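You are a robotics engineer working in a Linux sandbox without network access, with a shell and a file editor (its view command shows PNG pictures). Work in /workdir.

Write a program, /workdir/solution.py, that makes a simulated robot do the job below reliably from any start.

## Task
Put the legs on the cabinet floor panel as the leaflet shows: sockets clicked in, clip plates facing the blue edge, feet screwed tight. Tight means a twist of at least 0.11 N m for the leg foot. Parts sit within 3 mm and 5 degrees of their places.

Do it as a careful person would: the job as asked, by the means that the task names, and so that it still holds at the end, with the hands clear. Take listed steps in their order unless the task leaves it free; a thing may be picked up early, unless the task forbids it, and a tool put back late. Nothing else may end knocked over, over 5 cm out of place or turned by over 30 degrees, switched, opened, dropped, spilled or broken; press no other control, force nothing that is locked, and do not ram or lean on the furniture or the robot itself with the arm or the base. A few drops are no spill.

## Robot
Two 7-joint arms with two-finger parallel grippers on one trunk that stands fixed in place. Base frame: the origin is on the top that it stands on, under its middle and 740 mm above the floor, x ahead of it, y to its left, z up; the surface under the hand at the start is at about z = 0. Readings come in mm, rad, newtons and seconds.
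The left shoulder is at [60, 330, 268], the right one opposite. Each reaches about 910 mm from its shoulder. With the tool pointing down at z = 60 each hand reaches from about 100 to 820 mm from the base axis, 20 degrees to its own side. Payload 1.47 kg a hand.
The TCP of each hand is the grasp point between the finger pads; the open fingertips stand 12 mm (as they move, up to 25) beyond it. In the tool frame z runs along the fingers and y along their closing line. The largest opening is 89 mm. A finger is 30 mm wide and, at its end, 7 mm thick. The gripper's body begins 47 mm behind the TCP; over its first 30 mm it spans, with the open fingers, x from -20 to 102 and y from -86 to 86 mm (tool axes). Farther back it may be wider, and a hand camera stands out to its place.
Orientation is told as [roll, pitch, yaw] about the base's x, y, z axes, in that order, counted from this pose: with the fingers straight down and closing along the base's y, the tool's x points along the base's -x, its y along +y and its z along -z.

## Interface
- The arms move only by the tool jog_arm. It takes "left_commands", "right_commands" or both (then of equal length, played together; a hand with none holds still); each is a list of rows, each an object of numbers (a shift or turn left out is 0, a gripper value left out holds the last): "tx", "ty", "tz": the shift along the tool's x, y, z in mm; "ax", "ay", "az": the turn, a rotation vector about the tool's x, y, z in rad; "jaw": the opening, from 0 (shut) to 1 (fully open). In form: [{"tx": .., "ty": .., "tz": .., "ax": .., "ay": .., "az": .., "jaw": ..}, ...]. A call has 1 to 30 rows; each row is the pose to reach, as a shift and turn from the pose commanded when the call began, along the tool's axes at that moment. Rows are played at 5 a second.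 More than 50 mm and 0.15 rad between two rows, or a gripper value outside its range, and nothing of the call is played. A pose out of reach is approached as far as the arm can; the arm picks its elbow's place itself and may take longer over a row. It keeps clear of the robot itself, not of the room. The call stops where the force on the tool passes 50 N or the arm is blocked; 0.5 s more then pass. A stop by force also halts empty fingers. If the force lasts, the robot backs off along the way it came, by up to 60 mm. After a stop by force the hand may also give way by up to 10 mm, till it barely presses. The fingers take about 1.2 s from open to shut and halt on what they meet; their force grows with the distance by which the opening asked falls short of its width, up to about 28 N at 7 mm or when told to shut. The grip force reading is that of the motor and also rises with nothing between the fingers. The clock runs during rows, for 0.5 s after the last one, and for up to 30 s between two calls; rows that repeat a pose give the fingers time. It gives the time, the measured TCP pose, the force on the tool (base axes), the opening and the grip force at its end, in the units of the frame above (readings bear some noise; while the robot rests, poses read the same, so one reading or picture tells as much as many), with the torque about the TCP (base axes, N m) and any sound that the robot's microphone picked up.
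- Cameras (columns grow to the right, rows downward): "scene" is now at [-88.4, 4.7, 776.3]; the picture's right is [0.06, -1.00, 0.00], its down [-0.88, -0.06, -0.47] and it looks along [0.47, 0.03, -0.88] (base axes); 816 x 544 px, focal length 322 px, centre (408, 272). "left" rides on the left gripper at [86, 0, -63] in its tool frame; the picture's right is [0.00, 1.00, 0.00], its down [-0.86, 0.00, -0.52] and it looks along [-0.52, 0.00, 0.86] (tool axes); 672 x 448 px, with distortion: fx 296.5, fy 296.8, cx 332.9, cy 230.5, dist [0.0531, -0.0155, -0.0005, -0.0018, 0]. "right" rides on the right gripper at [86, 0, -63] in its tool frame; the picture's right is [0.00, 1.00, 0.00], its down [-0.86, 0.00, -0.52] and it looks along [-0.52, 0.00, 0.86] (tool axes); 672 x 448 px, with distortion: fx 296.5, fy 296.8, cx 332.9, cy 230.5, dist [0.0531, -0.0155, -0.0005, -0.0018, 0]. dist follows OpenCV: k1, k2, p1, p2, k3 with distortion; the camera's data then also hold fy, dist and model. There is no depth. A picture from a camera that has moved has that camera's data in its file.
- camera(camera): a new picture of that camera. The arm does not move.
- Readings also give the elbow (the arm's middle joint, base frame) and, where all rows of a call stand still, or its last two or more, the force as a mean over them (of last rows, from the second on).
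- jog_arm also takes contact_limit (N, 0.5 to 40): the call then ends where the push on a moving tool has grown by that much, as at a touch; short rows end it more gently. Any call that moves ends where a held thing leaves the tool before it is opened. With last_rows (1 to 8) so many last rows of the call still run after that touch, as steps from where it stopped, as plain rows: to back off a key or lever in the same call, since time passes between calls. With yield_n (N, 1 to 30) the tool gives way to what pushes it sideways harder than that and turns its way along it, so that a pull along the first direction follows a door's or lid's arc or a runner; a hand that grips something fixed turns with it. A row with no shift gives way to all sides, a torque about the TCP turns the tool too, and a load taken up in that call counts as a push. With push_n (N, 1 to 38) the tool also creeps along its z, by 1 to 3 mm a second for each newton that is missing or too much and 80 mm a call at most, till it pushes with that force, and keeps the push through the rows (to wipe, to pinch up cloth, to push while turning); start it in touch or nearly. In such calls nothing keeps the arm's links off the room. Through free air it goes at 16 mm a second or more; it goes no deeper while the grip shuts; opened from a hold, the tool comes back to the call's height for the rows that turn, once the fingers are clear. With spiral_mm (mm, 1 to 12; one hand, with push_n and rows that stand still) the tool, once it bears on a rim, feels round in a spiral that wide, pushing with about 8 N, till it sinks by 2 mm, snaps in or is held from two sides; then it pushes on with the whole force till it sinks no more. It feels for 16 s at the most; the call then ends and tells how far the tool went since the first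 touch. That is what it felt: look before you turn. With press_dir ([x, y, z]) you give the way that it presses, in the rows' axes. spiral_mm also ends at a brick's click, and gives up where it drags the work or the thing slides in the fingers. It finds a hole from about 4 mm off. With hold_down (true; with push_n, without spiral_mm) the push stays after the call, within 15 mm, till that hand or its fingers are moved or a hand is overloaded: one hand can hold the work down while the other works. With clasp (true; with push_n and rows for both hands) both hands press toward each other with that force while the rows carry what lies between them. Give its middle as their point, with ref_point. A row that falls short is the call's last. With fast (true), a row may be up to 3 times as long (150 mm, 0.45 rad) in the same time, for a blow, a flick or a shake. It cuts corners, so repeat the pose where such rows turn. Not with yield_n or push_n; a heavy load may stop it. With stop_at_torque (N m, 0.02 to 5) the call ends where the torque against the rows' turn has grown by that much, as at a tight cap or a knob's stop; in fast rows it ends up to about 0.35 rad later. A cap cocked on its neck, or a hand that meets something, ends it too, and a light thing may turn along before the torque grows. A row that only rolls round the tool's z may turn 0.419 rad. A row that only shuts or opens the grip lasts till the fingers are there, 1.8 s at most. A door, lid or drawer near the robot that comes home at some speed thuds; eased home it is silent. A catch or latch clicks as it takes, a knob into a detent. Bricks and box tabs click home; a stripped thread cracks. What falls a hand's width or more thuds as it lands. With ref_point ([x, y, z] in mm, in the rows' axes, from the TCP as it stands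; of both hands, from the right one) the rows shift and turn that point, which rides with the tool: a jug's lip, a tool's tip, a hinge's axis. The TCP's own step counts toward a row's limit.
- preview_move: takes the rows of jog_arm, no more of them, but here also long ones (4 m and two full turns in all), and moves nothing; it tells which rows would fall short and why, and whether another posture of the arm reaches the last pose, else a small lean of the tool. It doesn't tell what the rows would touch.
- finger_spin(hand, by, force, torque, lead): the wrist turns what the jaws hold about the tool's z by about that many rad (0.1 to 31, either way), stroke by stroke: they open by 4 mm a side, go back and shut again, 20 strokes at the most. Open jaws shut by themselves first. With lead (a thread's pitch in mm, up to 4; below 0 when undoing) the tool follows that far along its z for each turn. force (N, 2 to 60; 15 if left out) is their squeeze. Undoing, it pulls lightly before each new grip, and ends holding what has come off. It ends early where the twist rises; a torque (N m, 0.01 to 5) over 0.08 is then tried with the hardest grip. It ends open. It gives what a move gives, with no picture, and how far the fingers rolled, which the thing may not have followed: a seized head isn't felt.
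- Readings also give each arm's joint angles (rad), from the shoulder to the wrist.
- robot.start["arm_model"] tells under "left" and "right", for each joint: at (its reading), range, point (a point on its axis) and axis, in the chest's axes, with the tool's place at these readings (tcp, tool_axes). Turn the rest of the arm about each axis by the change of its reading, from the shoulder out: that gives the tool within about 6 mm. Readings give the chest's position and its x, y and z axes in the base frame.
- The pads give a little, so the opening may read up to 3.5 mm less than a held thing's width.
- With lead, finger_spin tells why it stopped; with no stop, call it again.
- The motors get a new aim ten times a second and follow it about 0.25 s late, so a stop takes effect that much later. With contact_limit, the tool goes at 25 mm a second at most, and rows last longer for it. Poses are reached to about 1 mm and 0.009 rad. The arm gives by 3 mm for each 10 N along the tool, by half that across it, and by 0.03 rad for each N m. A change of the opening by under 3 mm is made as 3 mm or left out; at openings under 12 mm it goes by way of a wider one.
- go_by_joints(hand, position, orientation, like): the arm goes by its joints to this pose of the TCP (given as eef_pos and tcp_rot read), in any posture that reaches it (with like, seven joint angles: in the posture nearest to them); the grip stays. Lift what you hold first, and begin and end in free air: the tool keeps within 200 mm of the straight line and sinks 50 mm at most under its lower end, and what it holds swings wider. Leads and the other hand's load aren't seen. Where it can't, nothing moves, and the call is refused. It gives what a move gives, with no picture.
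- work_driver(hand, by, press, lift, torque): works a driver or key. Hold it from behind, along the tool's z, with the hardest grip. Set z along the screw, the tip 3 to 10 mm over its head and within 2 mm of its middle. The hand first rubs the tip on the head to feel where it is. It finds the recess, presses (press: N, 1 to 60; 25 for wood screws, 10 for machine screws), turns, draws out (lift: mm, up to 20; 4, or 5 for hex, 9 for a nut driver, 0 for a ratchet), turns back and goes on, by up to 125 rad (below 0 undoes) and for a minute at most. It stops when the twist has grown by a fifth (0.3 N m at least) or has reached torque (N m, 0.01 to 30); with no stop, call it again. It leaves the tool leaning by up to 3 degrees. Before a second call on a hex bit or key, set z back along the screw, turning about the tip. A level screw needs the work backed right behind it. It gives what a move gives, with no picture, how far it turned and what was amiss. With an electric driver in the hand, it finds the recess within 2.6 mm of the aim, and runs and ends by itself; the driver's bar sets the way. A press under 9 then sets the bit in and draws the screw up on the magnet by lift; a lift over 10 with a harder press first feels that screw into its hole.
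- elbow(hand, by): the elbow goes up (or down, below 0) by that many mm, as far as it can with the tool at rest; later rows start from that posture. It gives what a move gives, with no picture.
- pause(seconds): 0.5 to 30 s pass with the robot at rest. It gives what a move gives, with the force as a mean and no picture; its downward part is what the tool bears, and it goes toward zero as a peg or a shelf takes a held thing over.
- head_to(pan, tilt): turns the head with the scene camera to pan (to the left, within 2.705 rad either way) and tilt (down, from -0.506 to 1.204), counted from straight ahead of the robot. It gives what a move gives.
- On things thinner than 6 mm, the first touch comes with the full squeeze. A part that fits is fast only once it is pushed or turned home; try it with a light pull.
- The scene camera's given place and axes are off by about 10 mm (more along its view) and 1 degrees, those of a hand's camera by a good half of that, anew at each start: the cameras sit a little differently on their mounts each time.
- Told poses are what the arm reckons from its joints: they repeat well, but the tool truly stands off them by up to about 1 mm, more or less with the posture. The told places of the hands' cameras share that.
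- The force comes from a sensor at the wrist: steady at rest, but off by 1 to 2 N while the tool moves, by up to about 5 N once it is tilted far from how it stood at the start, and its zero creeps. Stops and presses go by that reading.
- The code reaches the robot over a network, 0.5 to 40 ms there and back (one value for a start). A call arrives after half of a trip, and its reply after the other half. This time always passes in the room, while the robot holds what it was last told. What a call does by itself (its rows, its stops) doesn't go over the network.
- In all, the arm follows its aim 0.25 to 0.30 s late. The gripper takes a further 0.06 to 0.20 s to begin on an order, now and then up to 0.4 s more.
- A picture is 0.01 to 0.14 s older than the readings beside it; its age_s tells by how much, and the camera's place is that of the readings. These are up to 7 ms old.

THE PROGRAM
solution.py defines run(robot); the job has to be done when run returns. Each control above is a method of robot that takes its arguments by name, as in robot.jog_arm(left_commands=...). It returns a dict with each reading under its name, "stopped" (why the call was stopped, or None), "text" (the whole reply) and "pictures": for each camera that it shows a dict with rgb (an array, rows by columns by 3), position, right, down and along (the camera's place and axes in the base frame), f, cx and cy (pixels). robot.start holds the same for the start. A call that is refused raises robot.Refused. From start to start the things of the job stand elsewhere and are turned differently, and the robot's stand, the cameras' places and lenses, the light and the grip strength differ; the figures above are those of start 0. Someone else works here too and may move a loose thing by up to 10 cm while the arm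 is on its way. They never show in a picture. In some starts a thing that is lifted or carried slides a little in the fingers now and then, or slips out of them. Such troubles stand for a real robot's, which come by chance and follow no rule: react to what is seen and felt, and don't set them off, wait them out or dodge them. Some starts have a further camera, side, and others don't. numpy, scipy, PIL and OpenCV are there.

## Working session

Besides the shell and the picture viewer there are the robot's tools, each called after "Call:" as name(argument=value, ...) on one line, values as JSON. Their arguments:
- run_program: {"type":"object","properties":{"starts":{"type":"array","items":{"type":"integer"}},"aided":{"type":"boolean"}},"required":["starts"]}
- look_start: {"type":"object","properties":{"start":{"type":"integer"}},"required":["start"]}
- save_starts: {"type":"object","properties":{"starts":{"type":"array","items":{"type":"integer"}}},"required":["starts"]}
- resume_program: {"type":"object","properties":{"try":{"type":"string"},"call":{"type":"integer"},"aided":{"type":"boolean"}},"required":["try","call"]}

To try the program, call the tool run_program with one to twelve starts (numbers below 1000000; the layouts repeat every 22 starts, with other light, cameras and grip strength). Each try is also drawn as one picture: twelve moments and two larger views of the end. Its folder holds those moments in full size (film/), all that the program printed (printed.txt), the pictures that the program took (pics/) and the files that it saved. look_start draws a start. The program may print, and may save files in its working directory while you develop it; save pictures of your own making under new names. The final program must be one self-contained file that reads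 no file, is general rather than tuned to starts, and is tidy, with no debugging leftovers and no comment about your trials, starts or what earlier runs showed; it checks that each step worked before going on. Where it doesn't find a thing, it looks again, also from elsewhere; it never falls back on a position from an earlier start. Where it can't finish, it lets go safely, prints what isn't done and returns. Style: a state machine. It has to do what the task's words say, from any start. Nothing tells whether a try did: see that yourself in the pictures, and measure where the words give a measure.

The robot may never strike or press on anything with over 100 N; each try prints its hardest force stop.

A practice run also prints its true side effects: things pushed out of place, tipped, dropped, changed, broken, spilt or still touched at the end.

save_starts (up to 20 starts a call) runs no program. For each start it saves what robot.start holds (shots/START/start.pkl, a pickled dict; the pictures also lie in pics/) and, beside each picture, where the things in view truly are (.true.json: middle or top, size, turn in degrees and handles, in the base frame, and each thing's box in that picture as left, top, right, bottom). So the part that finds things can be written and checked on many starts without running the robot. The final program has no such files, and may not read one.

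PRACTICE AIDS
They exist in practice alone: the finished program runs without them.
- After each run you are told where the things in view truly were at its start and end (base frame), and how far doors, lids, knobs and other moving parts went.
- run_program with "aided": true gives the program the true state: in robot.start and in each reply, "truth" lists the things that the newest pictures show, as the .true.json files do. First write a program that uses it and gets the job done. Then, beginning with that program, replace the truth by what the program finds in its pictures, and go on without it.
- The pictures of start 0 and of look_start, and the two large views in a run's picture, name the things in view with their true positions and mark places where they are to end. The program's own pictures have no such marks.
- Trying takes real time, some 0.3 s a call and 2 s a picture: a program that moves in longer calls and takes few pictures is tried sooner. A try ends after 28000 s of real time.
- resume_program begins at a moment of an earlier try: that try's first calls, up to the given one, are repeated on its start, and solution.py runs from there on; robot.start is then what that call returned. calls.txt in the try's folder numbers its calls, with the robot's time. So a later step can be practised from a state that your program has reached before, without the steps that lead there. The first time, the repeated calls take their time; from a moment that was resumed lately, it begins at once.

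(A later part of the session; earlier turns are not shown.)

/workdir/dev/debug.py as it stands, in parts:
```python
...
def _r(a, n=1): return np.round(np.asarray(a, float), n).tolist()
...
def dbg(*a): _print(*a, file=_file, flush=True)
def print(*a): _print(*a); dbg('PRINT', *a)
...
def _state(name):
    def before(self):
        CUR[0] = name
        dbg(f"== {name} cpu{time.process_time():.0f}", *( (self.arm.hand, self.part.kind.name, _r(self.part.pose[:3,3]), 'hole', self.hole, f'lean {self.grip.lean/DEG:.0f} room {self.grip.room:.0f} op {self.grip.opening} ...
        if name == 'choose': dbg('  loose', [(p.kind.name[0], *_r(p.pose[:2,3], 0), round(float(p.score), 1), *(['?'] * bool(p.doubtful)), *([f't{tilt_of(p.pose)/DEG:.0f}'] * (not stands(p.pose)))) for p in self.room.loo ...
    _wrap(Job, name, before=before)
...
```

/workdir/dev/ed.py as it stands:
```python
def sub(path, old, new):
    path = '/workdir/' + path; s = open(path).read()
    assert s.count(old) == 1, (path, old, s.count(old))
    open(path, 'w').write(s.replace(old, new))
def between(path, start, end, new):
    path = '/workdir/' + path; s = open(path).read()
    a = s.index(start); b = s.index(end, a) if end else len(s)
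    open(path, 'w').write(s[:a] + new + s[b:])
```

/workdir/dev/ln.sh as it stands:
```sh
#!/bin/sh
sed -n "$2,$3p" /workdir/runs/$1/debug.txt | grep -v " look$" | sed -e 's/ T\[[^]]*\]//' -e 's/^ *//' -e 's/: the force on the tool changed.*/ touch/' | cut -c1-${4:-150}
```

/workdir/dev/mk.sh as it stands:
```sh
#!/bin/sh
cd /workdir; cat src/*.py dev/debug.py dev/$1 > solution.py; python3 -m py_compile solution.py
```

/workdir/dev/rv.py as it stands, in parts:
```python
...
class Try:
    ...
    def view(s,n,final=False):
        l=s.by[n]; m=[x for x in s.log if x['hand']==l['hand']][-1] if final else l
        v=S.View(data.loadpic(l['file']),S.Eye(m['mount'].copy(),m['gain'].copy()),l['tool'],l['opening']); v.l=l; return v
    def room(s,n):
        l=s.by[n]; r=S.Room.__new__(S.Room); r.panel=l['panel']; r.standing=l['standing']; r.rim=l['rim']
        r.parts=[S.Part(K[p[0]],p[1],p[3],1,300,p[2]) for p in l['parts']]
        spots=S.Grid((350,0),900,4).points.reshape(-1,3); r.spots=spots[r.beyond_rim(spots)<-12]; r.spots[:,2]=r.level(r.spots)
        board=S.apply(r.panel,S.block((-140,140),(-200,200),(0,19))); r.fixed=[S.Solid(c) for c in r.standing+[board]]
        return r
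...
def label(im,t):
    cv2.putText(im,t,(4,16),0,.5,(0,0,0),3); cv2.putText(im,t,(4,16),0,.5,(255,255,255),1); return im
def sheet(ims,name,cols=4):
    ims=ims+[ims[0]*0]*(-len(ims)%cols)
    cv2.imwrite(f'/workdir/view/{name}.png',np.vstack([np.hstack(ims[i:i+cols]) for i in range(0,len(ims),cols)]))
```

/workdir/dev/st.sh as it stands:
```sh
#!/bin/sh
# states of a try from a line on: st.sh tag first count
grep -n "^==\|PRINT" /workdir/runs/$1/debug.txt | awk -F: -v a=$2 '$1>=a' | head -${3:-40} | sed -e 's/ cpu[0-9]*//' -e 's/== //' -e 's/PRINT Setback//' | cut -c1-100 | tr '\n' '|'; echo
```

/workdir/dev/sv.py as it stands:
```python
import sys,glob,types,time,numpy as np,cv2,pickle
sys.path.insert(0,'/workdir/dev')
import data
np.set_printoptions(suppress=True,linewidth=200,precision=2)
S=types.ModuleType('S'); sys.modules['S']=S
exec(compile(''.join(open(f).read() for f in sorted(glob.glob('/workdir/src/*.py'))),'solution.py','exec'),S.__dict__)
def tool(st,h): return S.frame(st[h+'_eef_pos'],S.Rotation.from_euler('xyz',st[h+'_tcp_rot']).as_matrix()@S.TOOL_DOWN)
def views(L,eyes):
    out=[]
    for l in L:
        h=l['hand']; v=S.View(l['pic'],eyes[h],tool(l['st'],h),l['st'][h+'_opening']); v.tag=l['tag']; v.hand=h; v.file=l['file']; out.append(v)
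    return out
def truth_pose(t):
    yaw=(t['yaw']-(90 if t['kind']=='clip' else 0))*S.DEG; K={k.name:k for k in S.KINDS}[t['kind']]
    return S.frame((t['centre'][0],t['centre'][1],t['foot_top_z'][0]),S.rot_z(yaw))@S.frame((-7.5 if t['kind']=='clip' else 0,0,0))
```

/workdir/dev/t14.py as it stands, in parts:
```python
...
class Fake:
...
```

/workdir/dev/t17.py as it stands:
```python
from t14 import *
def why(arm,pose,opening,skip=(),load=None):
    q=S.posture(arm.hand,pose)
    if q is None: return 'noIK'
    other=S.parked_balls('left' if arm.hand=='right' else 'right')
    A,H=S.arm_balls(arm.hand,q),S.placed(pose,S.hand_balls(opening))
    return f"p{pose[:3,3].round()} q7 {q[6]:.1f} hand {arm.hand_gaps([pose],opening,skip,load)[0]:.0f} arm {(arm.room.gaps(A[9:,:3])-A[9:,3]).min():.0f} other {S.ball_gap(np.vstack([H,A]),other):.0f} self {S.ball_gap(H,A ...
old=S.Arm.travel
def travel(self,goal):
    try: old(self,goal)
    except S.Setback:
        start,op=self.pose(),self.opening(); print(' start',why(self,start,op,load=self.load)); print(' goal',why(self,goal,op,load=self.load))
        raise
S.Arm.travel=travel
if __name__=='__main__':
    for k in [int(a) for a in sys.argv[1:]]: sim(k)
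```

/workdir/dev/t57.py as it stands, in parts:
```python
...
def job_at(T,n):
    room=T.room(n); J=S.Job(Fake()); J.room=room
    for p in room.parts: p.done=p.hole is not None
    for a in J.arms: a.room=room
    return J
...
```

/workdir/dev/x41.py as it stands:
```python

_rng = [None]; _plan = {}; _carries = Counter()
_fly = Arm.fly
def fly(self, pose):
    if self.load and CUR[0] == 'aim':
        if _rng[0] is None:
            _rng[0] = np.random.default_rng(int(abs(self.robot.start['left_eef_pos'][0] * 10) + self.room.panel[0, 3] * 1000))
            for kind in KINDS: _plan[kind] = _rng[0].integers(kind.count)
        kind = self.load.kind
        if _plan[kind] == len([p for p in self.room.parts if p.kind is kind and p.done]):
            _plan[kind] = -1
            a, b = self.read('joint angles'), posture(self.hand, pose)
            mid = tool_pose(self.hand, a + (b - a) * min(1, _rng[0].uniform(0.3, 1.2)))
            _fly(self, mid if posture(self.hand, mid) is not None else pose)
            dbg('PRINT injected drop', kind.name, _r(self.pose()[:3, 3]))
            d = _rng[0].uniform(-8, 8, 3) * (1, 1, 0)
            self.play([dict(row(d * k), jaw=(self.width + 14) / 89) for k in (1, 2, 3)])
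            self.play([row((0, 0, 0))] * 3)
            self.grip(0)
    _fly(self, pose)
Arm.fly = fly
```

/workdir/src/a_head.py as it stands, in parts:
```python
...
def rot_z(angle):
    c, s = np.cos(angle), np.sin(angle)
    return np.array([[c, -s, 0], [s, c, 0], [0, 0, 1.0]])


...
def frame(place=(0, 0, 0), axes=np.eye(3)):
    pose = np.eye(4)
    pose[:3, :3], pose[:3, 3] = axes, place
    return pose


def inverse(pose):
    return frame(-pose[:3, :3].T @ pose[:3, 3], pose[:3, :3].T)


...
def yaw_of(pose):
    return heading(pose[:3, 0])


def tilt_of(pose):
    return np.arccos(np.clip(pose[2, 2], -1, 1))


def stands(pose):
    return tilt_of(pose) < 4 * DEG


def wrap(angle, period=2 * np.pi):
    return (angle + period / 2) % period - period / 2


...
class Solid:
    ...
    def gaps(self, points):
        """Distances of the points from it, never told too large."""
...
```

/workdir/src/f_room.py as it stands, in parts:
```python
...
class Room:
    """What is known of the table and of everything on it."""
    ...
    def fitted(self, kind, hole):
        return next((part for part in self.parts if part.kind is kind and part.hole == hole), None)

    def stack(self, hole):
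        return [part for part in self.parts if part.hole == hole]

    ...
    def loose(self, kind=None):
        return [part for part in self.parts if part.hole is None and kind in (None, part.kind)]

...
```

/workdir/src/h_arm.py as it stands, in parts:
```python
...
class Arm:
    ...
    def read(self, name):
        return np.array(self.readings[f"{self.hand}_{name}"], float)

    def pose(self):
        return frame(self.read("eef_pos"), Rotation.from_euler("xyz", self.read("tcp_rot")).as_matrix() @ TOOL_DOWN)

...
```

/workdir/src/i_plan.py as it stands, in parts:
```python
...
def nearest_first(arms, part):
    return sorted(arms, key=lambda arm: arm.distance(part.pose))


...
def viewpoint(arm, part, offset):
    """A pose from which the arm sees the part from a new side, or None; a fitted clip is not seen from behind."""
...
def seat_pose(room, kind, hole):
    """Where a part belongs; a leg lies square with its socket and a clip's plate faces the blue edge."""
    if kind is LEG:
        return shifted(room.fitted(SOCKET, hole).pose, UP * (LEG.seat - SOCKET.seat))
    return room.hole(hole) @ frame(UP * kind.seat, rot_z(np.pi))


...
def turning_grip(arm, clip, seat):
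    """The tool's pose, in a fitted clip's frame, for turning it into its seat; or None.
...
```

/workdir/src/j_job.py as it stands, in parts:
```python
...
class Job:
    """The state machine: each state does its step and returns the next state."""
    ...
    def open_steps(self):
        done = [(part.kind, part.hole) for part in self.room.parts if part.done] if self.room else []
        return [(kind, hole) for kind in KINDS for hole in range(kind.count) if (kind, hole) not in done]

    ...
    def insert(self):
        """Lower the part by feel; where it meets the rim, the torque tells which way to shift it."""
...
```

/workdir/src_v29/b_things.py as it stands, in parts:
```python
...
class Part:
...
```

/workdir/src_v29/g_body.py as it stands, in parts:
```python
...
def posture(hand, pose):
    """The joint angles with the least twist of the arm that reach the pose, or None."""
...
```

```bash
cd /workdir/dev && cat > t72.py <<'EOF'
from t14 import *
for k in range(22):
    P,lf,tb,T=W[k]; room=S.Room(P,lf,tb); J=S.Job(Fake()); J.room=room
    for a in J.arms: a.room=room
    for kind in S.KINDS:
        for h in range(kind.count): room.parts.append(S.Part(kind,S.seat_pose(room,kind,h),hole=h,done=True))
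    out=[]
    for h in (0,1):
        c=room.fitted(S.CLIP,h); arms=S.nearest_first(J.arms,c)
        vp=[S.viewpoint(a,c,0) for a in arms]
        v=next((p for p in vp if p is not None),None)
        g=[next((f"{a.hand[0]}{round(180-S.tilt_of(x)/S.DEG)}" for a in arms for x in [S.turning_grip(a,c.pose@S.frame(axes=S.rot_z(d*S.DEG)),c.pose)] if x is not None),'--') for d in (-6,-20)]
        out.append(f"{c.pose[:2,3].round()} view {v is not None and (round(S.wrap(S.yaw_of(v)-S.yaw_of(c.pose))/S.DEG),round(180-S.tilt_of(v)/S.DEG))} {g}")
    print(k,*out)
EOF
time python3 t72.py
```

```text
0 [275. 210.] view (90, 15) ['--', '--'] [275. -70.] view (-90, 15) ['r10', 'r10']
1 [274. 110.] view (90, 15) ['l10', 'l10'] [ 274. -170.] view (-90, 15) ['r10', 'r10']
2 [225. 160.] view (90, 15) ['--', '--'] [ 225. -120.] view (-90, 15) ['r10', 'r10']
3 [275. 211.] view (90, 15) ['--', '--'] [275. -69.] view (-90, 15) ['r10', 'r10']
4 [275. 110.] view (90, 15) ['l10', 'l10'] [ 275. -170.] view (-90, 15) ['r10', 'r10']
5 [225. 259.] view (90, 15) ['--', '--'] [224. -21.] view (-90, 15) ['r20', 'r20']
6 [275. 109.] view (90, 15) ['l10', 'l10'] [ 275. -171.] view (-90, 15) ['r10', 'r10']
7 [275. 210.] view (90, 15) ['--', '--'] [275. -70.] view (-90, 15) ['r10', 'r10']
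8 [274. 210.] view (90, 15) ['--', '--'] [275. -70.] view (-90, 15) ['r10', 'r10']
9 [226. 160.] view (90, 15) ['--', '--'] [ 226. -120.] view (-90, 15) ['r10', 'r10']
10 [276. 210.] view (90, 15) ['--', '--'] [276. -70.] view (-90, 15) ['r10', 'r10']
11 [175. 309.] view (90, 30) ['--', '--'] [175.  29.] view (90, 15) ['l20', 'l20']
12 [225. 160.] view (90, 15) ['--', '--'] [ 225. -120.] view (-90, 15) ['r10', 'r10']
13 [187. -82.] view (-90, 15) ['--', '--'] [ 385. -280.] view (90, 15) ['r10', 'r10']
14 [226. 260.] view (90, 15) ['--', '--'] [226. -20.] view (-90, 15) ['r10', 'r10']
15 [275. 110.] view (90, 15) ['l10', 'l10'] [ 275. -170.] view (-90, 15) ['r10', 'r10']
16 [224. 261.] view (90, 15) ['--', '--'] [225. -19.] view (-90, 15) ['r20', 'r20']
17 [275. 210.] view (90, 15) ['--', '--'] [275. -70.] view (-90, 15) ['r10', 'r10']
18 [175. 260.] view (90, 15) ['--', '--'] [175. -20.] view (-90, 15) ['r20', 'r20']
19 [275. 210.] view (90, 15) ['--', '--'] [274. -70.] view (-90, 15) ['r10', 'r10']
20 [275. 110.] view (90, 15) ['l10', 'l10'] [ 275. -170.] view (-90, 15) ['r10', 'r10']
21 [275. 210.] view (90, 15) ['--', '--'] [275. -70.] view (-90, 15) ['r10', 'r10']
real	0m45.189s
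user	0m46.822s
sys	0m0.207s
```

```bash
cd /workdir && python3 - <<'EOF'
import sys; sys.path.insert(0,'dev')
from ed import *
sub('dev/debug.py',"        if name == 'choose': dbg(","        if name == 'recover' and self.arm: dbg('  joints', self.arm.hand, _r(self.arm.read('joint angles'), 3))\n        if name == 'choose': dbg(")
s=open('dev/x41.py').read()+'''
_choose = Job.choose; _shoved = set()
def choose(self):
    steps = self.open_steps()
    if steps and not any(p.doubtful for p in self.room.parts):
        kind = steps[0][0]
        fallen = [p for p in self.room.loose(kind) if not stands(p.pose)]
        if fallen and kind not in _shoved:
            _shoved.add(kind)
            self.room.parts.sort(key=lambda p: p not in fallen)
            return self.shove
    return _choose(self)
Job.choose = choose
'''
open('dev/x43.py','w').write(s)
EOF
sh dev/mk.sh x43.py
```

```text
(no output)
```

Call:
run_program(starts=[17,18,19,20,21,33,34])

```text
start 17: the program ran to its end; ended at 2054 s after 1104 calls; force stops 0; side effects: none; picture: runs/032_start17/film.png
truly, at the start (base frame, mm): cabinet leg middle [439.0, 289.0, 52.0], turned 67.0 degrees; toe kick clip middle [272.0, 523.0, 10.0], turned -156.0 degrees; cabinet leg middle [384.0, -302.0, 52.0], turned 61.0 degrees; toe kick clip middle [197.0, -207.0, 10.0], turned 45.0 degrees; cabinet leg middle [346.0, 395.0, 52.0], turned 60.0 degrees; cabinet leg middle [331.0, -237.0, 52.0], turned -81.0 degrees; leg socket middle [169.0, 207.0, 18.0], turned 41.0 degrees; leg foot middle [239.0, 394.0, 19.0], turned 111.0 degrees; leg socket middle [413.0, -392.0, 18.0], turned -50.0 degrees; leg foot middle [551.0, -315.0, 19.0], turned -169.0 degrees; leg socket middle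 [434.0, 391.0, 18.0], turned 169.0 degrees; leg foot middle [577.0, 563.0, 19.0], turned 150.0 degrees; leg socket middle [542.0, -220.0, 18.0], turned -62.0 degrees; leg foot middle [183.0, -382.0, 19.0], turned -38.0 degrees; leaflet middle [600.0, 54.0, 133.0], turned -90.0 degrees
truly, at the end (base frame, mm): cabinet leg middle [275.0, -70.0, 78.0], turned 128.0 degrees; toe kick clip middle [269.0, 210.0, 53.0], turned -89.0 degrees; cabinet leg middle [445.0, -70.0, 78.0], turned -153.0 degrees; toe kick clip middle [268.0, -70.0, 53.0], turned -91.0 degrees; cabinet leg middle [275.0, 210.0, 78.0], turned -166.0 degrees; cabinet leg middle [445.0, 210.0, 78.0], turned -125.0 degrees; leg socket middle [445.0, 210.0, 26.0], turned 57.0 degrees; leg foot middle [275.0, -70.0, 125.0], turned 79.0 degrees; leg socket middle [275.0, -70.0, 26.0], turned 40.0 degrees; leg foot middle [275.0, 210.0, 125.0], turned -92.0 degrees; leg socket middle [275.0, 210.0, 26.0], turned 16.0 degrees; leg foot middle [445.0, 210.0, 125.0], turned 28.0 degrees; leg socket middle [445.0, -70.0, 26.0], turned 118.0 degrees; leg foot middle [445.0, -70.0, 125.0], turned 141.0 degrees
Setback: the socket slipped out of the fingers
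Setback: the leg slipped out of the fingers
Setback: the clip slipped out of the fingers
Setback: the foot slipped out of the fingers
All parts are fitted.

start 18: the program ran to its end; ended at 2884 s after 2099 calls; force stops 0; side effects: none; picture: runs/032_start18/film.png
truly, at the start (base frame, mm): cabinet leg middle [305.0, 485.0, 52.0], turned 33.0 degrees; toe kick clip middle [229.0, 412.0, 10.0], turned 2.0 degrees; cabinet leg middle [166.0, -310.0, 52.0], turned 117.0 degrees; toe kick clip middle [471.0, -240.0, 10.0], turned 35.0 degrees; cabinet leg middle [320.0, 382.0, 52.0], turned 165.0 degrees; cabinet leg middle [29.0, -112.0, 52.0], turned 73.0 degrees; leg socket middle [44.0, 224.0, 18.0], turned -169.0 degrees; leg socket middle [225.0, -145.0, 18.0], turned 78.0 degrees; leg foot middle [319.0, -382.0, 19.0], turned 176.0 degrees; leg socket middle [-15.0, 447.0, 18.0], turned 24.0 degrees; leg foot middle [441.0, 383.0, 19.0], turned 94.0 degrees; leg socket middle [130.0, -177.0, 18.0], turned 52.0 degrees; leg foot middle [-23.0, -228.0, 19.0], turned -156.0 degrees; leaflet middle [507.0, 80.0, 133.0], turned -90.0 degrees
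truly, at the end (base frame, mm): cabinet leg middle [175.0, 260.0, 78.0], turned -87.0 degrees; toe kick clip middle [168.0, 260.0, 53.0], turned -90.0 degrees; cabinet leg middle [175.0, -20.0, 78.0], turned 80.0 degrees; toe kick clip middle [169.0, -20.0, 53.0], turned -88.0 degrees; cabinet leg middle [345.0, 260.0, 78.0], turned 26.0 degrees; cabinet leg middle [345.0, -20.0, 78.0], turned 129.0 degrees; leg socket middle [345.0, 260.0, 26.0], turned 115.0 degrees; leg foot middle [137.0, 469.0, 19.0], turned 93.0 degrees; leg socket middle [175.0, -20.0, 26.0], turned 82.0 degrees; leg foot middle [175.0, -20.0, 125.0], turned -122.0 degrees; leg socket middle [345.0, -20.0, 26.0], turned 128.0 degrees; leg foot middle [441.0, 383.0, 19.0], turned 94.0 degrees; leg socket middle [175.0, 260.0, 26.0], turned -177.0 degrees; leg foot middle [175.0, 260.0, 134.0], turned 104.0 degrees
truly, parts that move: jack handle turns from 0 (shut) to 40 (open) degrees: -0 at the start, -0 to -0 on the way, -0 at the end
Setback: the socket slipped out of the fingers
Setback: go_by_joints was refused: it found no way there; nothing moved
Setback: the socket slipped out of the fingers
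Setback: the leg slipped out of the fingers
Setback: the leg slipped out of the fingers
Setback: the clip slipped out of the fingers
Not done: foot 1, foot 3, foot 4

start 19: the program ran to its end; ended at 1998 s after 1089 calls; force stops 0; side effects: none; picture: runs/032_start19/film.png
truly, at the start (base frame, mm): cabinet leg middle [347.0, 328.0, 52.0], turned -114.0 degrees; toe kick clip middle [64.0, 223.0, 10.0], turned -76.0 degrees; cabinet leg middle [263.0, -151.0, 52.0], turned 163.0 degrees; toe kick clip middle [181.0, -301.0, 10.0], turned 0.0 degrees; cabinet leg middle [571.0, 420.0, 52.0], turned 147.0 degrees; cabinet leg middle [453.0, -342.0, 52.0], turned -79.0 degrees; leg socket middle [154.0, 51.0, 18.0], turned 11.0 degrees; leg foot middle [239.0, 535.0, 19.0], turned 81.0 degrees; leg socket middle [279.0, -297.0, 18.0], turned -34.0 degrees; leg foot middle [663.0, -222.0, 19.0], turned 160.0 degrees; leg socket middle [403.0, 455.0, 18.0], turned -5.0 degrees; leg foot middle [267.0, 447.0, 19.0], turned 6.0 degrees; leg socket middle [84.0, -201.0, 18.0], turned -64.0 degrees; leg foot middle [407.0, -205.0, 19.0], turned 44.0 degrees; leaflet middle [627.0, 62.0, 133.0], turned -91.0 degrees
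truly, at the end (base frame, mm): cabinet leg middle [275.0, 210.0, 78.0], turned 173.0 degrees; toe kick clip middle [269.0, -70.0, 53.0], turned -91.0 degrees; cabinet leg middle [445.0, -70.0, 78.0], turned -130.0 degrees; toe kick clip middle [269.0, 210.0, 53.0], turned -91.0 degrees; cabinet leg middle [275.0, -70.0, 78.0], turned -81.0 degrees; cabinet leg middle [445.0, 210.0, 78.0], turned 178.0 degrees; leg socket middle [275.0, -70.0, 26.0], turned 11.0 degrees; leg foot middle [275.0, -70.0, 125.0], turned 80.0 degrees; leg socket middle [445.0, -70.0, 26.0], turned 52.0 degrees; leg foot middle [445.0, -70.0, 125.0], turned -151.0 degrees; leg socket middle [275.0, 210.0, 26.0], turned -95.0 degrees; leg foot middle [275.0, 210.0, 125.0], turned -86.0 degrees; leg socket middle [445.0, 210.0, 26.0], turned -90.0 degrees; leg foot middle [445.0, 210.0, 125.0], turned -18.0 degrees
Setback: the socket slipped out of the fingers
Setback: the leg slipped out of the fingers
Setback: the clip slipped out of the fingers
Setback: the foot slipped out of the fingers
All parts are fitted.

start 20: the program ran to its end; ended at 1301 s after 788 calls; force stops 0; side effects: none; picture: runs/032_start20/film.png
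truly, at the start (base frame, mm): cabinet leg middle [440.0, 358.0, 52.0], turned -129.0 degrees; toe kick clip middle [90.0, 125.0, 10.0], turned -141.0 degrees; cabinet leg middle [485.0, -347.0, 52.0], turned -89.0 degrees; toe kick clip middle [595.0, -290.0, 10.0], turned 165.0 degrees; cabinet leg middle [473.0, 252.0, 52.0], turned 48.0 degrees; cabinet leg middle [649.0, -428.0, 52.0], turned -139.0 degrees; leg socket middle [204.0, 354.0, 18.0], turned -44.0 degrees; leg foot middle [337.0, 429.0, 19.0], turned 136.0 degrees; leg socket middle [372.0, -457.0, 18.0], turned 35.0 degrees; leg foot middle [464.0, -264.0, 19.0], turned -145.0 degrees; leg socket middle [383.0, 274.0, 18.0], turned 173.0 degrees; leg foot middle [271.0, 221.0, 19.0], turned 58.0 degrees; leg socket middle [208.0, -426.0, 18.0], turned -47.0 degrees; leg foot middle [304.0, -268.0, 19.0], turned -34.0 degrees; leaflet middle [630.0, -25.0, 133.0], turned -89.0 degrees
truly, at the end (base frame, mm): cabinet leg middle [445.0, 110.0, 78.0], turned 166.0 degrees; toe kick clip middle [90.0, 125.0, 10.0], turned -141.0 degrees; cabinet leg middle [522.0, -104.0, 19.0], turned 1.0 degrees; toe kick clip middle [595.0, -290.0, 10.0], turned 165.0 degrees; cabinet leg middle [275.0, 110.0, 78.0], turned -8.0 degrees; cabinet leg middle [275.0, -170.0, 78.0], turned -60.0 degrees; leg socket middle [445.0, 110.0, 26.0], turned 166.0 degrees; leg foot middle [337.0, 429.0, 19.0], turned 136.0 degrees; leg socket middle [445.0, -170.0, 26.0], turned -71.0 degrees; leg foot middle [467.0, -266.0, 19.0], turned -145.0 degrees; leg socket middle [275.0, 110.0, 26.0], turned 172.0 degrees; leg foot middle [271.0, 221.0, 19.0], turned 58.0 degrees; leg socket middle [275.0, -170.0, 26.0],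 turned 119.0 degrees; leg foot middle [304.0, -268.0, 19.0], turned -34.0 degrees
Setback: the socket slipped out of the fingers
Setback: the leg slipped out of the fingers
Not done: leg 4, clip 1, clip 2, foot 1, foot 2, foot 3, foot 4

start 21: the program ran to its end; ended at 1232 s after 786 calls; force stops 0; side effects: legs leg3 on the floor; picture: runs/032_start21/film.png
truly, at the start (base frame, mm): cabinet leg middle [291.0, 292.0, 52.0], turned 167.0 degrees; toe kick clip middle [463.0, 406.0, 10.0], turned 114.0 degrees; cabinet leg middle [626.0, -204.0, 52.0], turned -59.0 degrees; toe kick clip middle [165.0, -264.0, 10.0], turned -112.0 degrees; cabinet leg middle [466.0, 533.0, 52.0], turned 104.0 degrees; cabinet leg middle [325.0, -284.0, 52.0], turned 26.0 degrees; leg socket middle [282.0, 378.0, 18.0], turned -133.0 degrees; leg foot middle [67.0, 232.0, 19.0], turned -1.0 degrees; leg socket middle [455.0, -338.0, 18.0], turned 43.0 degrees; leg foot middle [418.0, -198.0, 19.0], turned -136.0 degrees; leg socket middle [363.0, 533.0, 18.0], turned 66.0 degrees; leg foot middle [213.0, 482.0, 19.0], turned 89.0 degrees; leg socket middle [338.0, -415.0, 18.0], turned 125.0 degrees; leg foot middle [612.0, -284.0, 19.0], turned 153.0 degrees; leaflet middle [617.0, 66.0, 133.0], turned -86.0 degrees
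truly, at the end (base frame, mm): cabinet leg middle [445.0, 210.0, 78.0], turned 63.0 degrees; toe kick clip middle [463.0, 406.0, 10.0], turned 114.0 degrees; cabinet leg middle [275.0, -70.0, 78.0], turned -143.0 degrees; toe kick clip middle [165.0, -264.0, 10.0], turned -112.0 degrees; cabinet leg middle [275.0, 210.0, 78.0], turned 66.0 degrees; cabinet leg middle [230.0, -829.0, -721.0], turned 26.0 degrees; leg socket middle [445.0, 210.0, 26.0], turned -29.0 degrees; leg foot middle [67.0, 232.0, 19.0], turned -1.0 degrees; leg socket middle [275.0, -70.0, 26.0], turned 128.0 degrees; leg foot middle [418.0, -198.0, 19.0], turned -136.0 degrees; leg socket middle [275.0, 210.0, 26.0], turned -24.0 degrees; leg foot middle [213.0, 482.0, 19.0], turned 89.0 degrees; leg socket middle [445.0, -70.0, 26.0], turned -145.0 degrees; leg foot middle [612.0, -284.0, 19.0], turned 153.0 degrees
Setback: the socket slipped out of the fingers
Setback: the socket slipped out of the fingers
Setback: the socket slipped out of the fingers
Setback: the leg slipped out of the fingers
Not done: leg 4, clip 1, clip 2, foot 1, foot 2, foot 3, foot 4

start 33: the program ran to its end; ended at 656 s after 448 calls; force stops 0; side effects: none; picture: runs/032_start33/film.png
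truly, at the start (base frame, mm): cabinet leg middle [383.0, 615.0, 52.0], turned 101.0 degrees; cabinet leg middle [324.0, -237.0, 52.0], turned -45.0 degrees; toe kick clip middle [55.0, -132.0, 10.0], turned 94.0 degrees; cabinet leg middle [182.0, 552.0, 52.0], turned 80.0 degrees; cabinet leg middle [53.0, -204.0, 52.0], turned -85.0 degrees; leg socket middle [292.0, 568.0, 18.0], turned -23.0 degrees; leg foot middle [53.0, 228.0, 19.0], turned -119.0 degrees; leg socket middle [231.0, -320.0, 18.0], turned -106.0 degrees; leg foot middle [144.0, -68.0, 19.0], turned -55.0 degrees; leg socket middle [540.0, 462.0, 18.0], turned -110.0 degrees; leg socket middle [240.0, -168.0, 18.0], turned -82.0 degrees; leg foot middle [411.0, -185.0, 19.0], turned -70.0 degrees; leaflet middle [525.0, 131.0, 133.0], turned -93.0 degrees
truly, at the end (base frame, mm): cabinet leg middle [383.0, 615.0, 52.0], turned 101.0 degrees; toe kick clip middle [165.0, 398.0, 10.0], turned 128.0 degrees; cabinet leg middle [324.0, -237.0, 52.0], turned -45.0 degrees; toe kick clip middle [55.0, -132.0, 10.0], turned 94.0 degrees; cabinet leg middle [182.0, 552.0, 52.0], turned 80.0 degrees; cabinet leg middle [53.0, -204.0, 52.0], turned -85.0 degrees; leg socket middle [345.0, 310.0, 26.0], turned 157.0 degrees; leg foot middle [53.0, 228.0, 19.0], turned -119.0 degrees; leg socket middle [175.0, 310.0, 26.0], turned -104.0 degrees; leg foot middle [144.0, -68.0, 19.0], turned -55.0 degrees; leg foot middle [72.0, 432.0, 19.0], turned 33.0 degrees; leg socket middle [175.0, 30.0, 26.0], turned -83.0 degrees; leg foot middle [411.0, -185.0, 19.0], turned -70.0 degrees
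Setback: the socket slipped out of the fingers
Not done: socket 4, leg 1, leg 2, leg 3, leg 4, clip 1, clip 2, foot 1, foot 2, foot 3, foot 4

start 34: the program ran to its end; ended at 2182 s after 1216 calls; force stops 0; side effects: none; picture: runs/032_start34/film.png
truly, at the start (base frame, mm): cabinet leg middle [352.0, 261.0, 52.0], turned -71.0 degrees; toe kick clip middle [358.0, 380.0, 10.0], turned 137.0 degrees; cabinet leg middle [386.0, -309.0, 52.0], turned 82.0 degrees; toe kick clip middle [265.0, -389.0, 10.0], turned -69.0 degrees; cabinet leg middle [603.0, 336.0, 52.0], turned -25.0 degrees; cabinet leg middle [86.0, -197.0, 52.0], turned -142.0 degrees; leg foot middle [139.0, 181.0, 19.0], turned -44.0 degrees; leg socket middle [286.0, -484.0, 18.0], turned -10.0 degrees; leg foot middle [182.0, -211.0, 19.0], turned 166.0 degrees; leg socket middle [519.0, 452.0, 18.0], turned 101.0 degrees; leg foot middle [182.0, 364.0, 19.0], turned 69.0 degrees; leg socket middle [289.0, -278.0, 18.0], turned -170.0 degrees; leg foot middle [421.0, -420.0, 19.0], turned 27.0 degrees; leaflet middle [578.0, 41.0, 133.0], turned -89.0 degrees
truly, at the end (base frame, mm): cabinet leg middle [225.0, -120.0, 78.0], turned -12.0 degrees; toe kick clip middle [219.0, 160.0, 53.0], turned 89.0 degrees; cabinet leg middle [395.0, -120.0, 78.0], turned -172.0 degrees; toe kick clip middle [218.0, -120.0, 53.0], turned -91.0 degrees; cabinet leg middle [225.0, 160.0, 78.0], turned -161.0 degrees; cabinet leg middle [395.0, 160.0, 78.0], turned -69.0 degrees; leg socket middle [395.0, 160.0, 26.0], turned -157.0 degrees; leg foot middle [395.0, -120.0, 125.0], turned -24.0 degrees; leg socket middle [225.0, -120.0, 26.0], turned 80.0 degrees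; leg foot middle [225.0, 160.0, 125.0], turned 133.0 degrees; leg socket middle [225.0, 160.0, 26.0], turned -69.0 degrees; leg foot middle [395.0, 160.0, 125.0], turned -112.0 degrees; leg socket middle [395.0, -120.0, 26.0], turned -80.0 degrees; leg foot middle [225.0, -120.0, 125.0], turned 85.0 degrees
Setback: the socket slipped out of the fingers
Setback: the leg slipped out of the fingers
Setback: the clip slipped out of the fingers
Setback: the left arm did not arrive: it fell short
Setback: the foot slipped out of the fingers
All parts are fitted.
```

```bash
cd /workdir; grep -n "== screw" runs/032_start18/debug.txt; n=$(grep -n "== screw" runs/032_start18/debug.txt | sed -n 2p | cut -d: -f1); sed -n "$((n-22)),+62p" runs/032_start18/debug.txt | grep -v " look$" | sed -e 's/^ *//' -e 's/stopped.*: the torque.*/TORQUE/' | cut -c1-135
```

```text
966:== screw cpu163
1080:== screw cpu175
1414:== screw cpu176
1719:== screw cpu178
2051:== screw cpu179
809 t1369 r jog2  [-13.5 -201.3 70.2] [-0.1 -30.1 -110.0] F[0.0 -0.3 0.3] T[0.01 -0.01 -0.07] op68.0  
810 t1371 r jog9 cont6 [-19.4 -218.1 40.8] [-0.3 -29.7 -109.8] F[-0.2 0.0 -0.2] T[-0.01 -0.01 0.02] op68.0  
811 t1373 r jog1  [-19.4 -218.0 41.0] [-0.2 -29.7 -109.9] F[0.1 -1.2 4.0] T[-0.02 -0.02 -0.01] op54.0  
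812 t1375 r jog5  [-6.1 -182.9 130.6] [-0.3 -29.7 -109.9] F[-0.2 0.4 -0.4] T[-0.05 -0.03 0.02] op54.0  
load foot s0.44 in tool [10.69, 0.21, 40.98] ax[-28.4, -0.1] yaw72.5 moved [0.1, -0.2, 0.1] [-0.0, 0.0, 0.0]
== aim cpu174
814 t1377 r jog4  [75.0 -146.5 170.0] [-0.3 -29.7 -109.8] F[0.0 0.1 -0.8] T[-0.04 0.01 0.00] op54.0  
815 t1380 r go_  [242.9 188.3 287.1] [-0.2 -29.7 160.2] F[-0.1 -0.1 -0.8] T[0.06 0.02 0.06] op54.0  
816 t1384 r jog4 cont8 [185.2 257.0 247.0] [-0.2 -29.7 160.2] F[-0.1 0.1 -0.5] T[0.04 0.01 0.07] op54.0  
load foot s0.44 in tool [10.79, -0.75, 40.99] ax[-28.3, -0.1] yaw72.5 moved [-0.9, 0.4, -0.1] [-0.0, 0.0, 0.0]
panel [-0.67, -0.24, 0.01] -0.01
== insert cpu175
818 t1388 r jog3 cont8 [185.1 256.2 175.9] [-0.2 -29.7 160.2] F[0.0 0.0 -0.7] T[0.05 0.02 0.07] op54.0  
819 t1389 r jog2  [184.0 256.2 176.0] [-0.2 -29.7 160.2] F[0.0 -0.1 -0.5] T[0.06 0.02 0.07] op54.0  
820 t1393 r jog16 cont4 [183.8 256.7 160.4] [-0.1 -29.7 160.2] F[0.1 0.0 -0.2] T[0.00 0.02 -0.00] op54.0  
821 t1395 r jog16 cont4 [184.0 256.9 155.7] [-0.2 -29.7 160.2] F[0.0 0.0 0.7] T[-0.01 0.03 -0.00] op54.0 stopped in row 9 (right hand):
822 t1396 r jog3  [184.1 257.2 155.7] [-0.1 -29.7 160.2] F[-0.4 -1.4 4.9] T[-0.13 0.07 0.01] op54.0  
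== start_thread cpu175
823 t1397 r jog2  [184.1 256.9 155.7] [-0.3 -29.8 160.3] F[-0.5 0.3 3.3] T[-0.05 0.05 0.02] op54.0  
824 t1398 r jog1  [183.9 256.4 153.5] [-0.3 -29.8 160.3] F[0.0 -0.1 0.2] T[0.01 0.01 -0.01] op66.5  
== screw cpu175
825 t1399 r jog1  [184.8 256.2 156.4] [0.2 -29.5 159.6] F[0.0 0.2 0.4] T[-0.01 0.01 -0.00] op66.5  
826 t1400 r jog2  [183.9 256.1 155.1] [-0.5 -29.9 160.6] F[0.2 0.0 0.3] T[0.00 0.04 -0.00] op66.5  
827 t1401 r jog2  [185.2 256.2 155.0] [-0.5 -29.9 160.5] F[0.1 0.1 0.3] T[-0.01 0.02 -0.00] op66.5  
828 t1402 r jog2  [184.0 256.0 155.0] [-0.5 -29.9 160.6] F[0.1 0.0 0.3] T[0.00 0.02 -0.00] op66.5  
829 t1404 r jog1  [184.1 256.0 155.2] [-0.4 -29.9 160.5] F[0.2 0.2 0.1] T[-0.02 0.03 0.01] op54.0  
830 t1405 r jog1 stop0.26 [183.6 256.2 155.4] [-0.3 -29.4 160.5] F[-0.6 0.6 0.1] T[0.01 0.15 0.01] op54.0  
831 t1406 r jog1  [183.9 256.0 156.2] [-0.2 -29.4 160.5] F[0.0 0.4 -0.2] T[-0.04 0.02 0.02] op65.2  
832 t1407 r jog1  [184.0 256.2 155.2] [-0.2 -29.4 160.5] F[0.1 0.3 -0.2] T[-0.04 0.03 0.01] op65.2  
833 t1408 r jog1  [184.3 256.2 155.4] [-0.1 -29.7 160.0] F[-0.3 0.1 0.3] T[0.00 0.00 0.01] op54.0  
834 t1410 r jog1  [184.3 256.2 155.4] [-0.1 -29.7 160.0] F[0.0 0.0 0.0] T[0.01 0.00 0.00] op65.2  
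835 t1410 r jog2  [184.3 256.2 155.4] [-0.1 -29.7 160.0] F[0.0 0.0 0.0] T[0.02 0.00 0.00] op65.2  
836 t1412 r jog1  [184.4 256.2 155.6] [-0.1 -29.7 160.0] F[-0.1 -0.2 0.2] T[0.01 -0.02 -0.01] op54.0  
837 t1413 r jog1  [184.3 256.3 155.5] [-0.1 -29.7 160.0] F[-0.1 0.0 0.0] T[-0.01 -0.01 0.00] op65.2  
838 t1414 r jog2  [184.4 256.3 155.5] [-0.1 -29.7 160.0] F[0.0 -0.1 0.0] T[0.00 0.00 0.00] op65.2  
839 t1416 r jog1  [184.4 256.1 155.9] [0.1 -29.6 160.4] F[0.1 -0.2 0.1] T[-0.03 0.02 0.00] op54.0  
840 t1417 r jog1 stop0.26 [184.1 255.6 156.0] [-0.3 -29.5 160.6] F[-0.5 -1.0 0.9] T[-0.15 0.08 0.00] op54.0  
841 t1418 r jog1  [184.3 255.7 155.7] [-0.3 -29.5 160.6] F[0.0 0.0 0.1] T[0.01 0.00 0.00] op64.3  
842 t1418 r jog1  [184.3 256.4 155.6] [-0.3 -29.5 160.1] F[0.0 0.2 0.0] T[-0.02 0.01 0.01] op64.3  
843 t1420 r jog1  [184.6 256.2 155.8] [-0.3 -29.5 160.1] F[0.2 -0.1 0.2] T[0.00 0.01 -0.01] op54.0  
844 t1421 r jog1  [184.5 256.2 155.8] [-0.3 -29.5 160.1] F[0.0 -0.1 -0.1] T[0.01 0.00 -0.01] op64.3  
845 t1422 r jog2  [184.6 256.2 155.8] [-0.3 -29.5 160.1] F[0.1 -0.1 -0.1] T[0.02 0.03 -0.01] op64.3  
846 t1424 r jog1  [184.0 255.9 155.2] [-0.1 -29.8 160.1] F[-0.1 0.1 0.2] T[-0.04 -0.05 0.02] op54.0  
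847 t1425 r jog1  [184.0 255.9 155.2] [-0.1 -29.8 160.1] F[-0.2 0.1 0.2] T[-0.03 -0.06 0.01] op65.2  
848 t1426 r jog2  [183.9 256.1 156.2] [-0.1 -29.8 160.1] F[0.0 0.2 0.3] T[-0.03 -0.05 0.02] op65.2  
849 t1428 r jog1  [184.5 256.1 156.2] [-0.1 -29.8 160.2] F[-0.1 -0.2 -0.1] T[0.02 0.00 -0.02] op54.0  
850 t1428 r jog1 stop0.26 [184.0 256.2 156.3] [-0.2 -29.5 160.3] F[-0.5 -0.9 2.8] T[-0.04 0.11 0.00] op54.0  
851 t1430 r jog1  [183.9 256.4 155.0] [-0.2 -29.5 160.3] F[-0.2 -0.4 -0.1] T[0.05 -0.01 -0.03] op64.3  
852 t1430 r jog1  [183.9 256.3 156.4] [-0.3 -29.5 160.3] F[-0.1 -0.2 0.0] T[0.01 0.00 -0.02] op64.3  
853 t1432 r jog1  [184.6 255.7 156.4] [-0.1 -29.6 160.3] F[0.0 -0.8 0.1] T[-0.09 -0.02 -0.01] op54.0  
854 t1433 r jog1 stop0.26 [184.6 256.2 156.3] [0.2 -29.5 160.2] F[0.0 -2.0 2.0] T[-0.22 0.00 -0.01] op54.0  
855 t1434 r jog1  [184.5 256.1 155.0] [-0.3 -29.8 160.4] F[-0.2 0.0 0.1] T[0.01 -0.04 0.00] op64.3  
856 t1434 r jog1  [184.6 256.2 156.2] [-0.3 -29.8 160.4] F[-0.3 0.0 0.0] T[0.00 -0.05 -0.01] op64.3  
857 t1436 r jog1  [184.7 256.3 156.4] [-0.3 -29.8 160.4] F[0.1 0.0 0.2] T[0.00 0.01 0.00] op54.0  
858 t1437 r jog1 stop0.26 [184.3 256.2 156.4] [-0.4 -29.7 160.4] F[1.0 0.1 2.2] T[-0.02 -0.03 0.01] op54.0  
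859 t1438 r jog1  [184.0 256.1 155.4] [0.1 -29.4 160.2] F[0.3 0.0 -0.2] T[0.02 0.06 0.00] op64.3  
860 t1439 r jog1  [184.1 255.9 155.3] [-0.4 -29.7 159.9] F[0.1 -0.2 -0.2] T[0.04 0.03 -0.01] op64.3  
861 t1441 r jog1  [184.1 256.0 155.6] [-0.5 -29.7 160.0] F[0.1 0.0 0.1] T[0.01 0.01 0.01] op54.0  
862 t1442 r jog1  [184.1 256.0 155.5] [-0.5 -29.7 160.0] F[0.1 0.2 0.1] T[-0.02 0.01 0.02] op64.3  
863 t1443 r jog2  [184.2 256.0 155.5] [-0.5 -29.7 160.5] F[0.1 0.2 0.1] T[-0.02 0.01 0.02] op64.3  
864 t1445 r jog1  [184.3 256.1 155.6] [-0.5 -29.7 160.5] F[0.0 -0.2 0.1] T[0.02 0.00 -0.01] op54.0  
```

```bash
cd /workdir/dev && cat > t73.py <<'EOF'
from t57 import *
from t17 import why
T=Try('032_start18'); J=job_at(T,817); room=J.room; arm=J.arms[1]; l=T.by[817]
load=l['load'][1]; seat=S.frame(S.seat_pose(room,S.FOOT,0)[:3,3],S.rot_z(S.yaw_of(l['tool']@load))); home=seat@S.inverse(load); axis=seat[:3,3]
turned=lambda a,r: S.frame(axis+S.UP*r,S.rot_z(a))@S.frame(-axis)@home
for a in range(-60,91,15):
    p=turned(a*S.DEG,5); print(a,arm.gaps([p],65,room.stack(0)).round(1),why(arm,p,65,room.stack(0)),None if S.posture('right',p) is None else S.posture('right',p).round(1))
EOF
python3 t73.py; sh st.sh 032_start33 60 60; sh st.sh 032_start20 400 60
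```

```text
-60 [-10.2] p[177. 250. 152.] q7 2.3 hand 53 arm 71 other 4 self 302 [1.2 0.3 0.2 2.1 0.5 0.3 2.3]
-45 [-5.1] p[180. 251. 152.] q7 2.0 hand 60 arm 100 other 9 self 310 [0.9 0.3 0.4 2.1 0.5 0.4 2. ]
-30 [-1.1] p[182. 252. 152.] q7 1.7 hand 65 arm 117 other 13 self 323 [0.9 0.4 0.4 1.9 0.5 0.6 1.7]
-15 [1.7] p[184. 255. 152.] q7 1.5 hand 67 arm 121 other 16 self 338 [1.  0.4 0.2 1.8 0.5 0.9 1.5]
0 [3.3] p[185. 257. 152.] q7 1.3 hand 38 arm 100 other 17 self 347 [0.9 0.5 0.4 1.6 0.4 1.  1.3]
15 [3.5] p[186. 260. 152.] q7 1.1 hand 21 arm 96 other 17 self 356 [1.1 0.6 0.2 1.4 0.4 1.3 1.1]
30 [2.3] p[186. 263. 152.] q7 1.0 hand 21 arm 91 other 16 self 344 [1.  0.8 0.3 1.2 0.3 1.5 1. ]
45 [-0.1] p[185. 266. 152.] q7 0.8 hand 48 arm 96 other 14 self 326 [1.1 0.9 0.3 0.9 0.2 1.7 0.8]
60 [-inf] noIK None
75 [-inf] noIK None
90 [-inf] noIK None
63:aim|70:insert|74:click|77:let_go|82:check|86:choose|88:pick right socket [230.8, -321.8, 0.0] hole 0 lean 30 room 17 op 60|105:aim|112:insert|123:click|128:let_go|135:check|139:choose|145:pick left socket [292.1, 567.8, 0.0] hole 2 lean 0 room 17 op 60|158:aim|165:insert|176:click|181:let_go|186:check|190:choose|192:pick left socket [540.7, 462.4, 0.0] hole 3 lean 0 room 17 op 60|207:aim|210:PRINT injected drop socket [460.0, 476.7, 212.2]|214:: the socket slipped out of the fingers|215:recover|219:search|242:choose|244:inspect|253:choose|255:shove|256:search|280:choose|282:shove|283:search|304:choose|306:inspect|318:choose|320:shove|321:search|344:choose|346:shove|347:search|368:choose|370:shove|371:search|392:choose|394:shove|395:search|416:choose|418:shove|419:search|440:choose|442:shove|443:search|464:choose|466:inspect|479:choose|481:shove|482:search|505:choose|
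410:aim|418:insert|424:let_go|427:check|431:choose|433:pick right leg [484.9, -344.9, 0.0] hole 3 lean 0 room 17 op 52|446:aim|449:PRINT injected drop leg [467.1, -222.2, 213.0]|453:: the leg slipped out of the fingers|454:recover|458:search|481:choose|483:inspect|496:choose|501:pick left leg [471.9, 254.9, 0.0] hole 0 lean 0 room 17 op 52|516:aim|524:insert|543:let_go|547:check|551:choose|553:pick left leg [439.9, 357.5, 0.0] hole 2 lean 0 room 17 op 52|568:aim|574:insert|582:let_go|586:check|590:choose|592:shove|593:search|616:choose|618:inspect|629:shove|637:choose|639:inspect|653:choose|655:shove|661:choose|663:inspect|678:choose|680:shove|689:choose|691:inspect|703:choose|705:shove|713:choose|715:inspect|728:choose|730:shove|736:choose|738:inspect|753:choose|755:shove|761:choose|763:inspect|776:choose|778:shove|786:choose|788:inspect|800:choose|802:shove|803:search|
```

```bash
cd /workdir/dev && grep "loose" ../runs/032_start33/debug.txt | tail -14 | cut -c1-330 | awk 'NR==1||NR==2||NR==4'; sh ln.sh 032_start20 629 662 130; grep "loose" ../runs/032_start20/debug.txt | tail -18 | grep -o "('l'[^)]*)" | tr '\n' ' '; python3 - <<'EOF'
from rv import *
ims=[]
T=Try('032_start33'); L=[l for l in T.log if l['state']=='search'][:3]+[l for l in T.log if l['state']=='inspect'][:3]
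T2=Try('032_start20'); L2=[l for l in T2.log if l['state']=='inspect'][3:6]
for t,l in [(T,l) for l in L]+[(T2,l) for l in L2]:
    v=t.view(l['n']); im=(255*(v.rgb[:,:,::-1]/255.)**.7).astype(np.uint8); ims.append(label(cv2.resize(im,(560,373)),f"{l['state']} {l['n']}"))
sheet(ims,'a',3)
EOF
```

```text
  loose [('l', 182.0, 552.0, 1.0), ('f', 72.0, 431.0, 0.9), ('c', 158.0, 394.0, 0.9), ('l', 382.0, 614.0, 0.7), ('f', 411.0, -186.0, 1.0), ('f', 53.0, 228.0, 0.9), ('f', 143.0, -68.0, 0.8), ('l', 53.0, -203.0, 1.0), ('c', 47.0, -134.0, 0.9), ('l', 323.0, -237.0, 0.7), ('s', 586.0, 356.0, 1.0)]
  loose [('l', 182.0, 552.0, 1.0), ('f', 72.0, 431.0, 0.9), ('c', 158.0, 394.0, 0.9), ('l', 382.0, 614.0, 0.7), ('f', 411.0, -186.0, 1.0), ('f', 53.0, 228.0, 0.9), ('f', 143.0, -68.0, 0.8), ('l', 53.0, -203.0, 1.0), ('c', 48.0, -134.0, 0.9), ('l', 323.0, -237.0, 0.7), ('s', 586.0, 356.0, 1.0)]
  loose [('l', 182.0, 552.0, 1.0), ('f', 72.0, 431.0, 0.9), ('c', 158.0, 394.0, 0.9), ('l', 382.0, 614.0, 0.7), ('f', 411.0, -186.0, 1.0), ('f', 53.0, 228.0, 0.9), ('f', 143.0, -68.0, 0.8), ('l', 53.0, -204.0, 1.0), ('c', 48.0, -134.0, 0.9), ('l', 323.0, -237.0, 0.7), ('s', 586.0, 356.0, 1.0)]
== shove cpu110
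476 t756 r jog1  [481.7 -100.3 187.7] [0.1 -14.8 1.6] F[-0.2 0.1 -0.2] op0.0  
477 t757 r go_  [521.2 -178.5 156.3] [-0.2 0.1 -0.2] F[0.1 0.0 -0.1] op0.0  
478 t759 r jog1 cont8 [521.9 -176.4 132.1] [0.3 0.0 0.3] F[-0.1 0.1 0.0] op0.0  
479 t764 r jog25 cont4 [521.5 -177.0 31.4] [0.2 0.0 0.3] F[0.2 0.2 -0.3] op0.0  
480 t768 r jog18 cont6 [521.8 -123.4 31.8] [0.2 0.0 0.4] F[0.0 -0.1 -0.2] op0.0  
481 t772 r jog17 cont6 [522.3 -74.0 32.4] [0.2 0.0 0.4] F[0.1 0.1 -0.3] op0.0  
482 t774 r jog4  [521.5 -74.6 131.9] [0.3 0.0 0.4] F[0.1 0.0 -0.5] op0.0  
== choose cpu111
loose [('l', 521.0, -98.0, 0.5, '?', 't90'), ('f', 337.0, 429.0, 1.0), ('f', 271.0, 222.0, 0.9), ('c', 96.0, 119.0, 0.9), ('f', 30
== inspect cpu111
483 t776 r jog1  [522.0 -74.6 131.9] [0.3 0.0 0.3] F[0.1 -0.1 -0.2] op88.7  
484 t777 r jog1  [521.3 -75.2 156.6] [0.3 0.1 0.4] F[0.1 0.1 -0.3] op88.7  
485 t780 r go_  [512.9 -9.4 155.0] [-0.1 -15.2 -76.7] F[0.1 0.0 -0.2] op88.7  
487 t780 r jog1  [513.1 -9.4 155.2] [-0.1 -15.1 -76.6] F[0.3 -0.1 -0.2] op88.7  
488 t785 r go_  [453.6 -33.3 195.1] [0.0 -15.1 103.4] F[0.1 0.1 -0.1] op88.7  
489 t789 r jog4 cont8 [529.6 -80.4 155.5] [0.0 -15.1 103.1] F[-0.1 0.1 -0.2] op88.7  
491 t790 r jog1  [529.6 -80.5 155.5] [0.0 -15.1 103.1] F[-0.1 0.1 -0.1] op88.7  
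492 t792 r jog3  [528.9 -80.1 210.3] [0.0 -15.1 103.1] F[-0.1 0.0 -0.4] op88.7  
493 t792 r jog1  [529.4 -80.7 234.9] [0.0 -15.1 103.1] F[-0.3 0.1 -0.4] op88.7  
494 t798 r go_  [485.7 -53.8 155.3] [0.1 -15.1 13.4] F[-0.3 0.1 -0.1] op88.7  
== choose cpu118
loose [('f', 337.0, 429.0, 1.0), ('f', 271.0, 222.0, 0.9), ('c', 96.0, 119.0, 0.9), ('f', 303.0, -267.0, 0.8), ('f', 465.0, -263.0
== shove cpu118
496 t805 r jog1  [485.7 -53.9 155.2] [0.1 -15.1 13.3] F[-0.2 0.0 -0.1] op0.0  
497 t807 r go_  [520.3 65.5 154.6] [-0.2 0.0 0.2] F[0.2 -0.1 -0.4] op0.0  
498 t808 r jog1 cont8 [520.7 64.3 131.0] [-0.1 0.0 -0.3] F[0.2 -0.1 -0.2] op0.0  
499 t814 r jog25 cont4 [520.3 65.5 32.8] [-0.1 0.0 -0.3] F[-0.6 0.0 0.1] op0.0 stopped in row 25 (right hand) touch
500 t816 r jog5  [521.0 64.3 132.8] [-0.1 -0.1 -0.3] F[-0.2 0.1 -0.3] op0.0  
== choose cpu119
loose [('f', 337.0, 429.0, 1.0), ('f', 271.0, 222.0, 0.9), ('c', 96.0, 119.0, 0.9), ('f', 303.0, -267.0, 0.8), ('f', 465.0, -263.0
('l', 520.0, -157.0, 0.5, 't91') ('l', 520.0, -97.0, 0.5, '?', 't91') ('l', 519.0, -60.0, 0.5, 't91') ('l', 519.0, -60.0, 0.5, '?', 't91') ('l', 520.0, -61.0, 0.6, 't90') ('l', 520.0, -61.0, 0.6, '?', 't90') ('l', 520.0, -60.0, 0.5, 't89') ('l', 520.0, -120.0, 0.5, '?', 't89') ('l', 520.0, -155.0, 0.5, 't91') ('l', 520.0, -155.0, 0.5, 't91') ('l', 520.0, -155.0, 0.5, 't91') ('l', 520.0, -155.0, 0.5, 't91') ('l', 520.0, -155.0, 0.5, 't91') ('l', 520.0, -155.0, 0.5, 't91') ('l', 520.0, -155.0, 0.5, 't91') ('l', 520.0, -155.0, 0.5, 't91') ('l', 520.0, -155.0, 0.5, 't91') ('l', 520.0, -155.0, 0.5, 't91') 
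```

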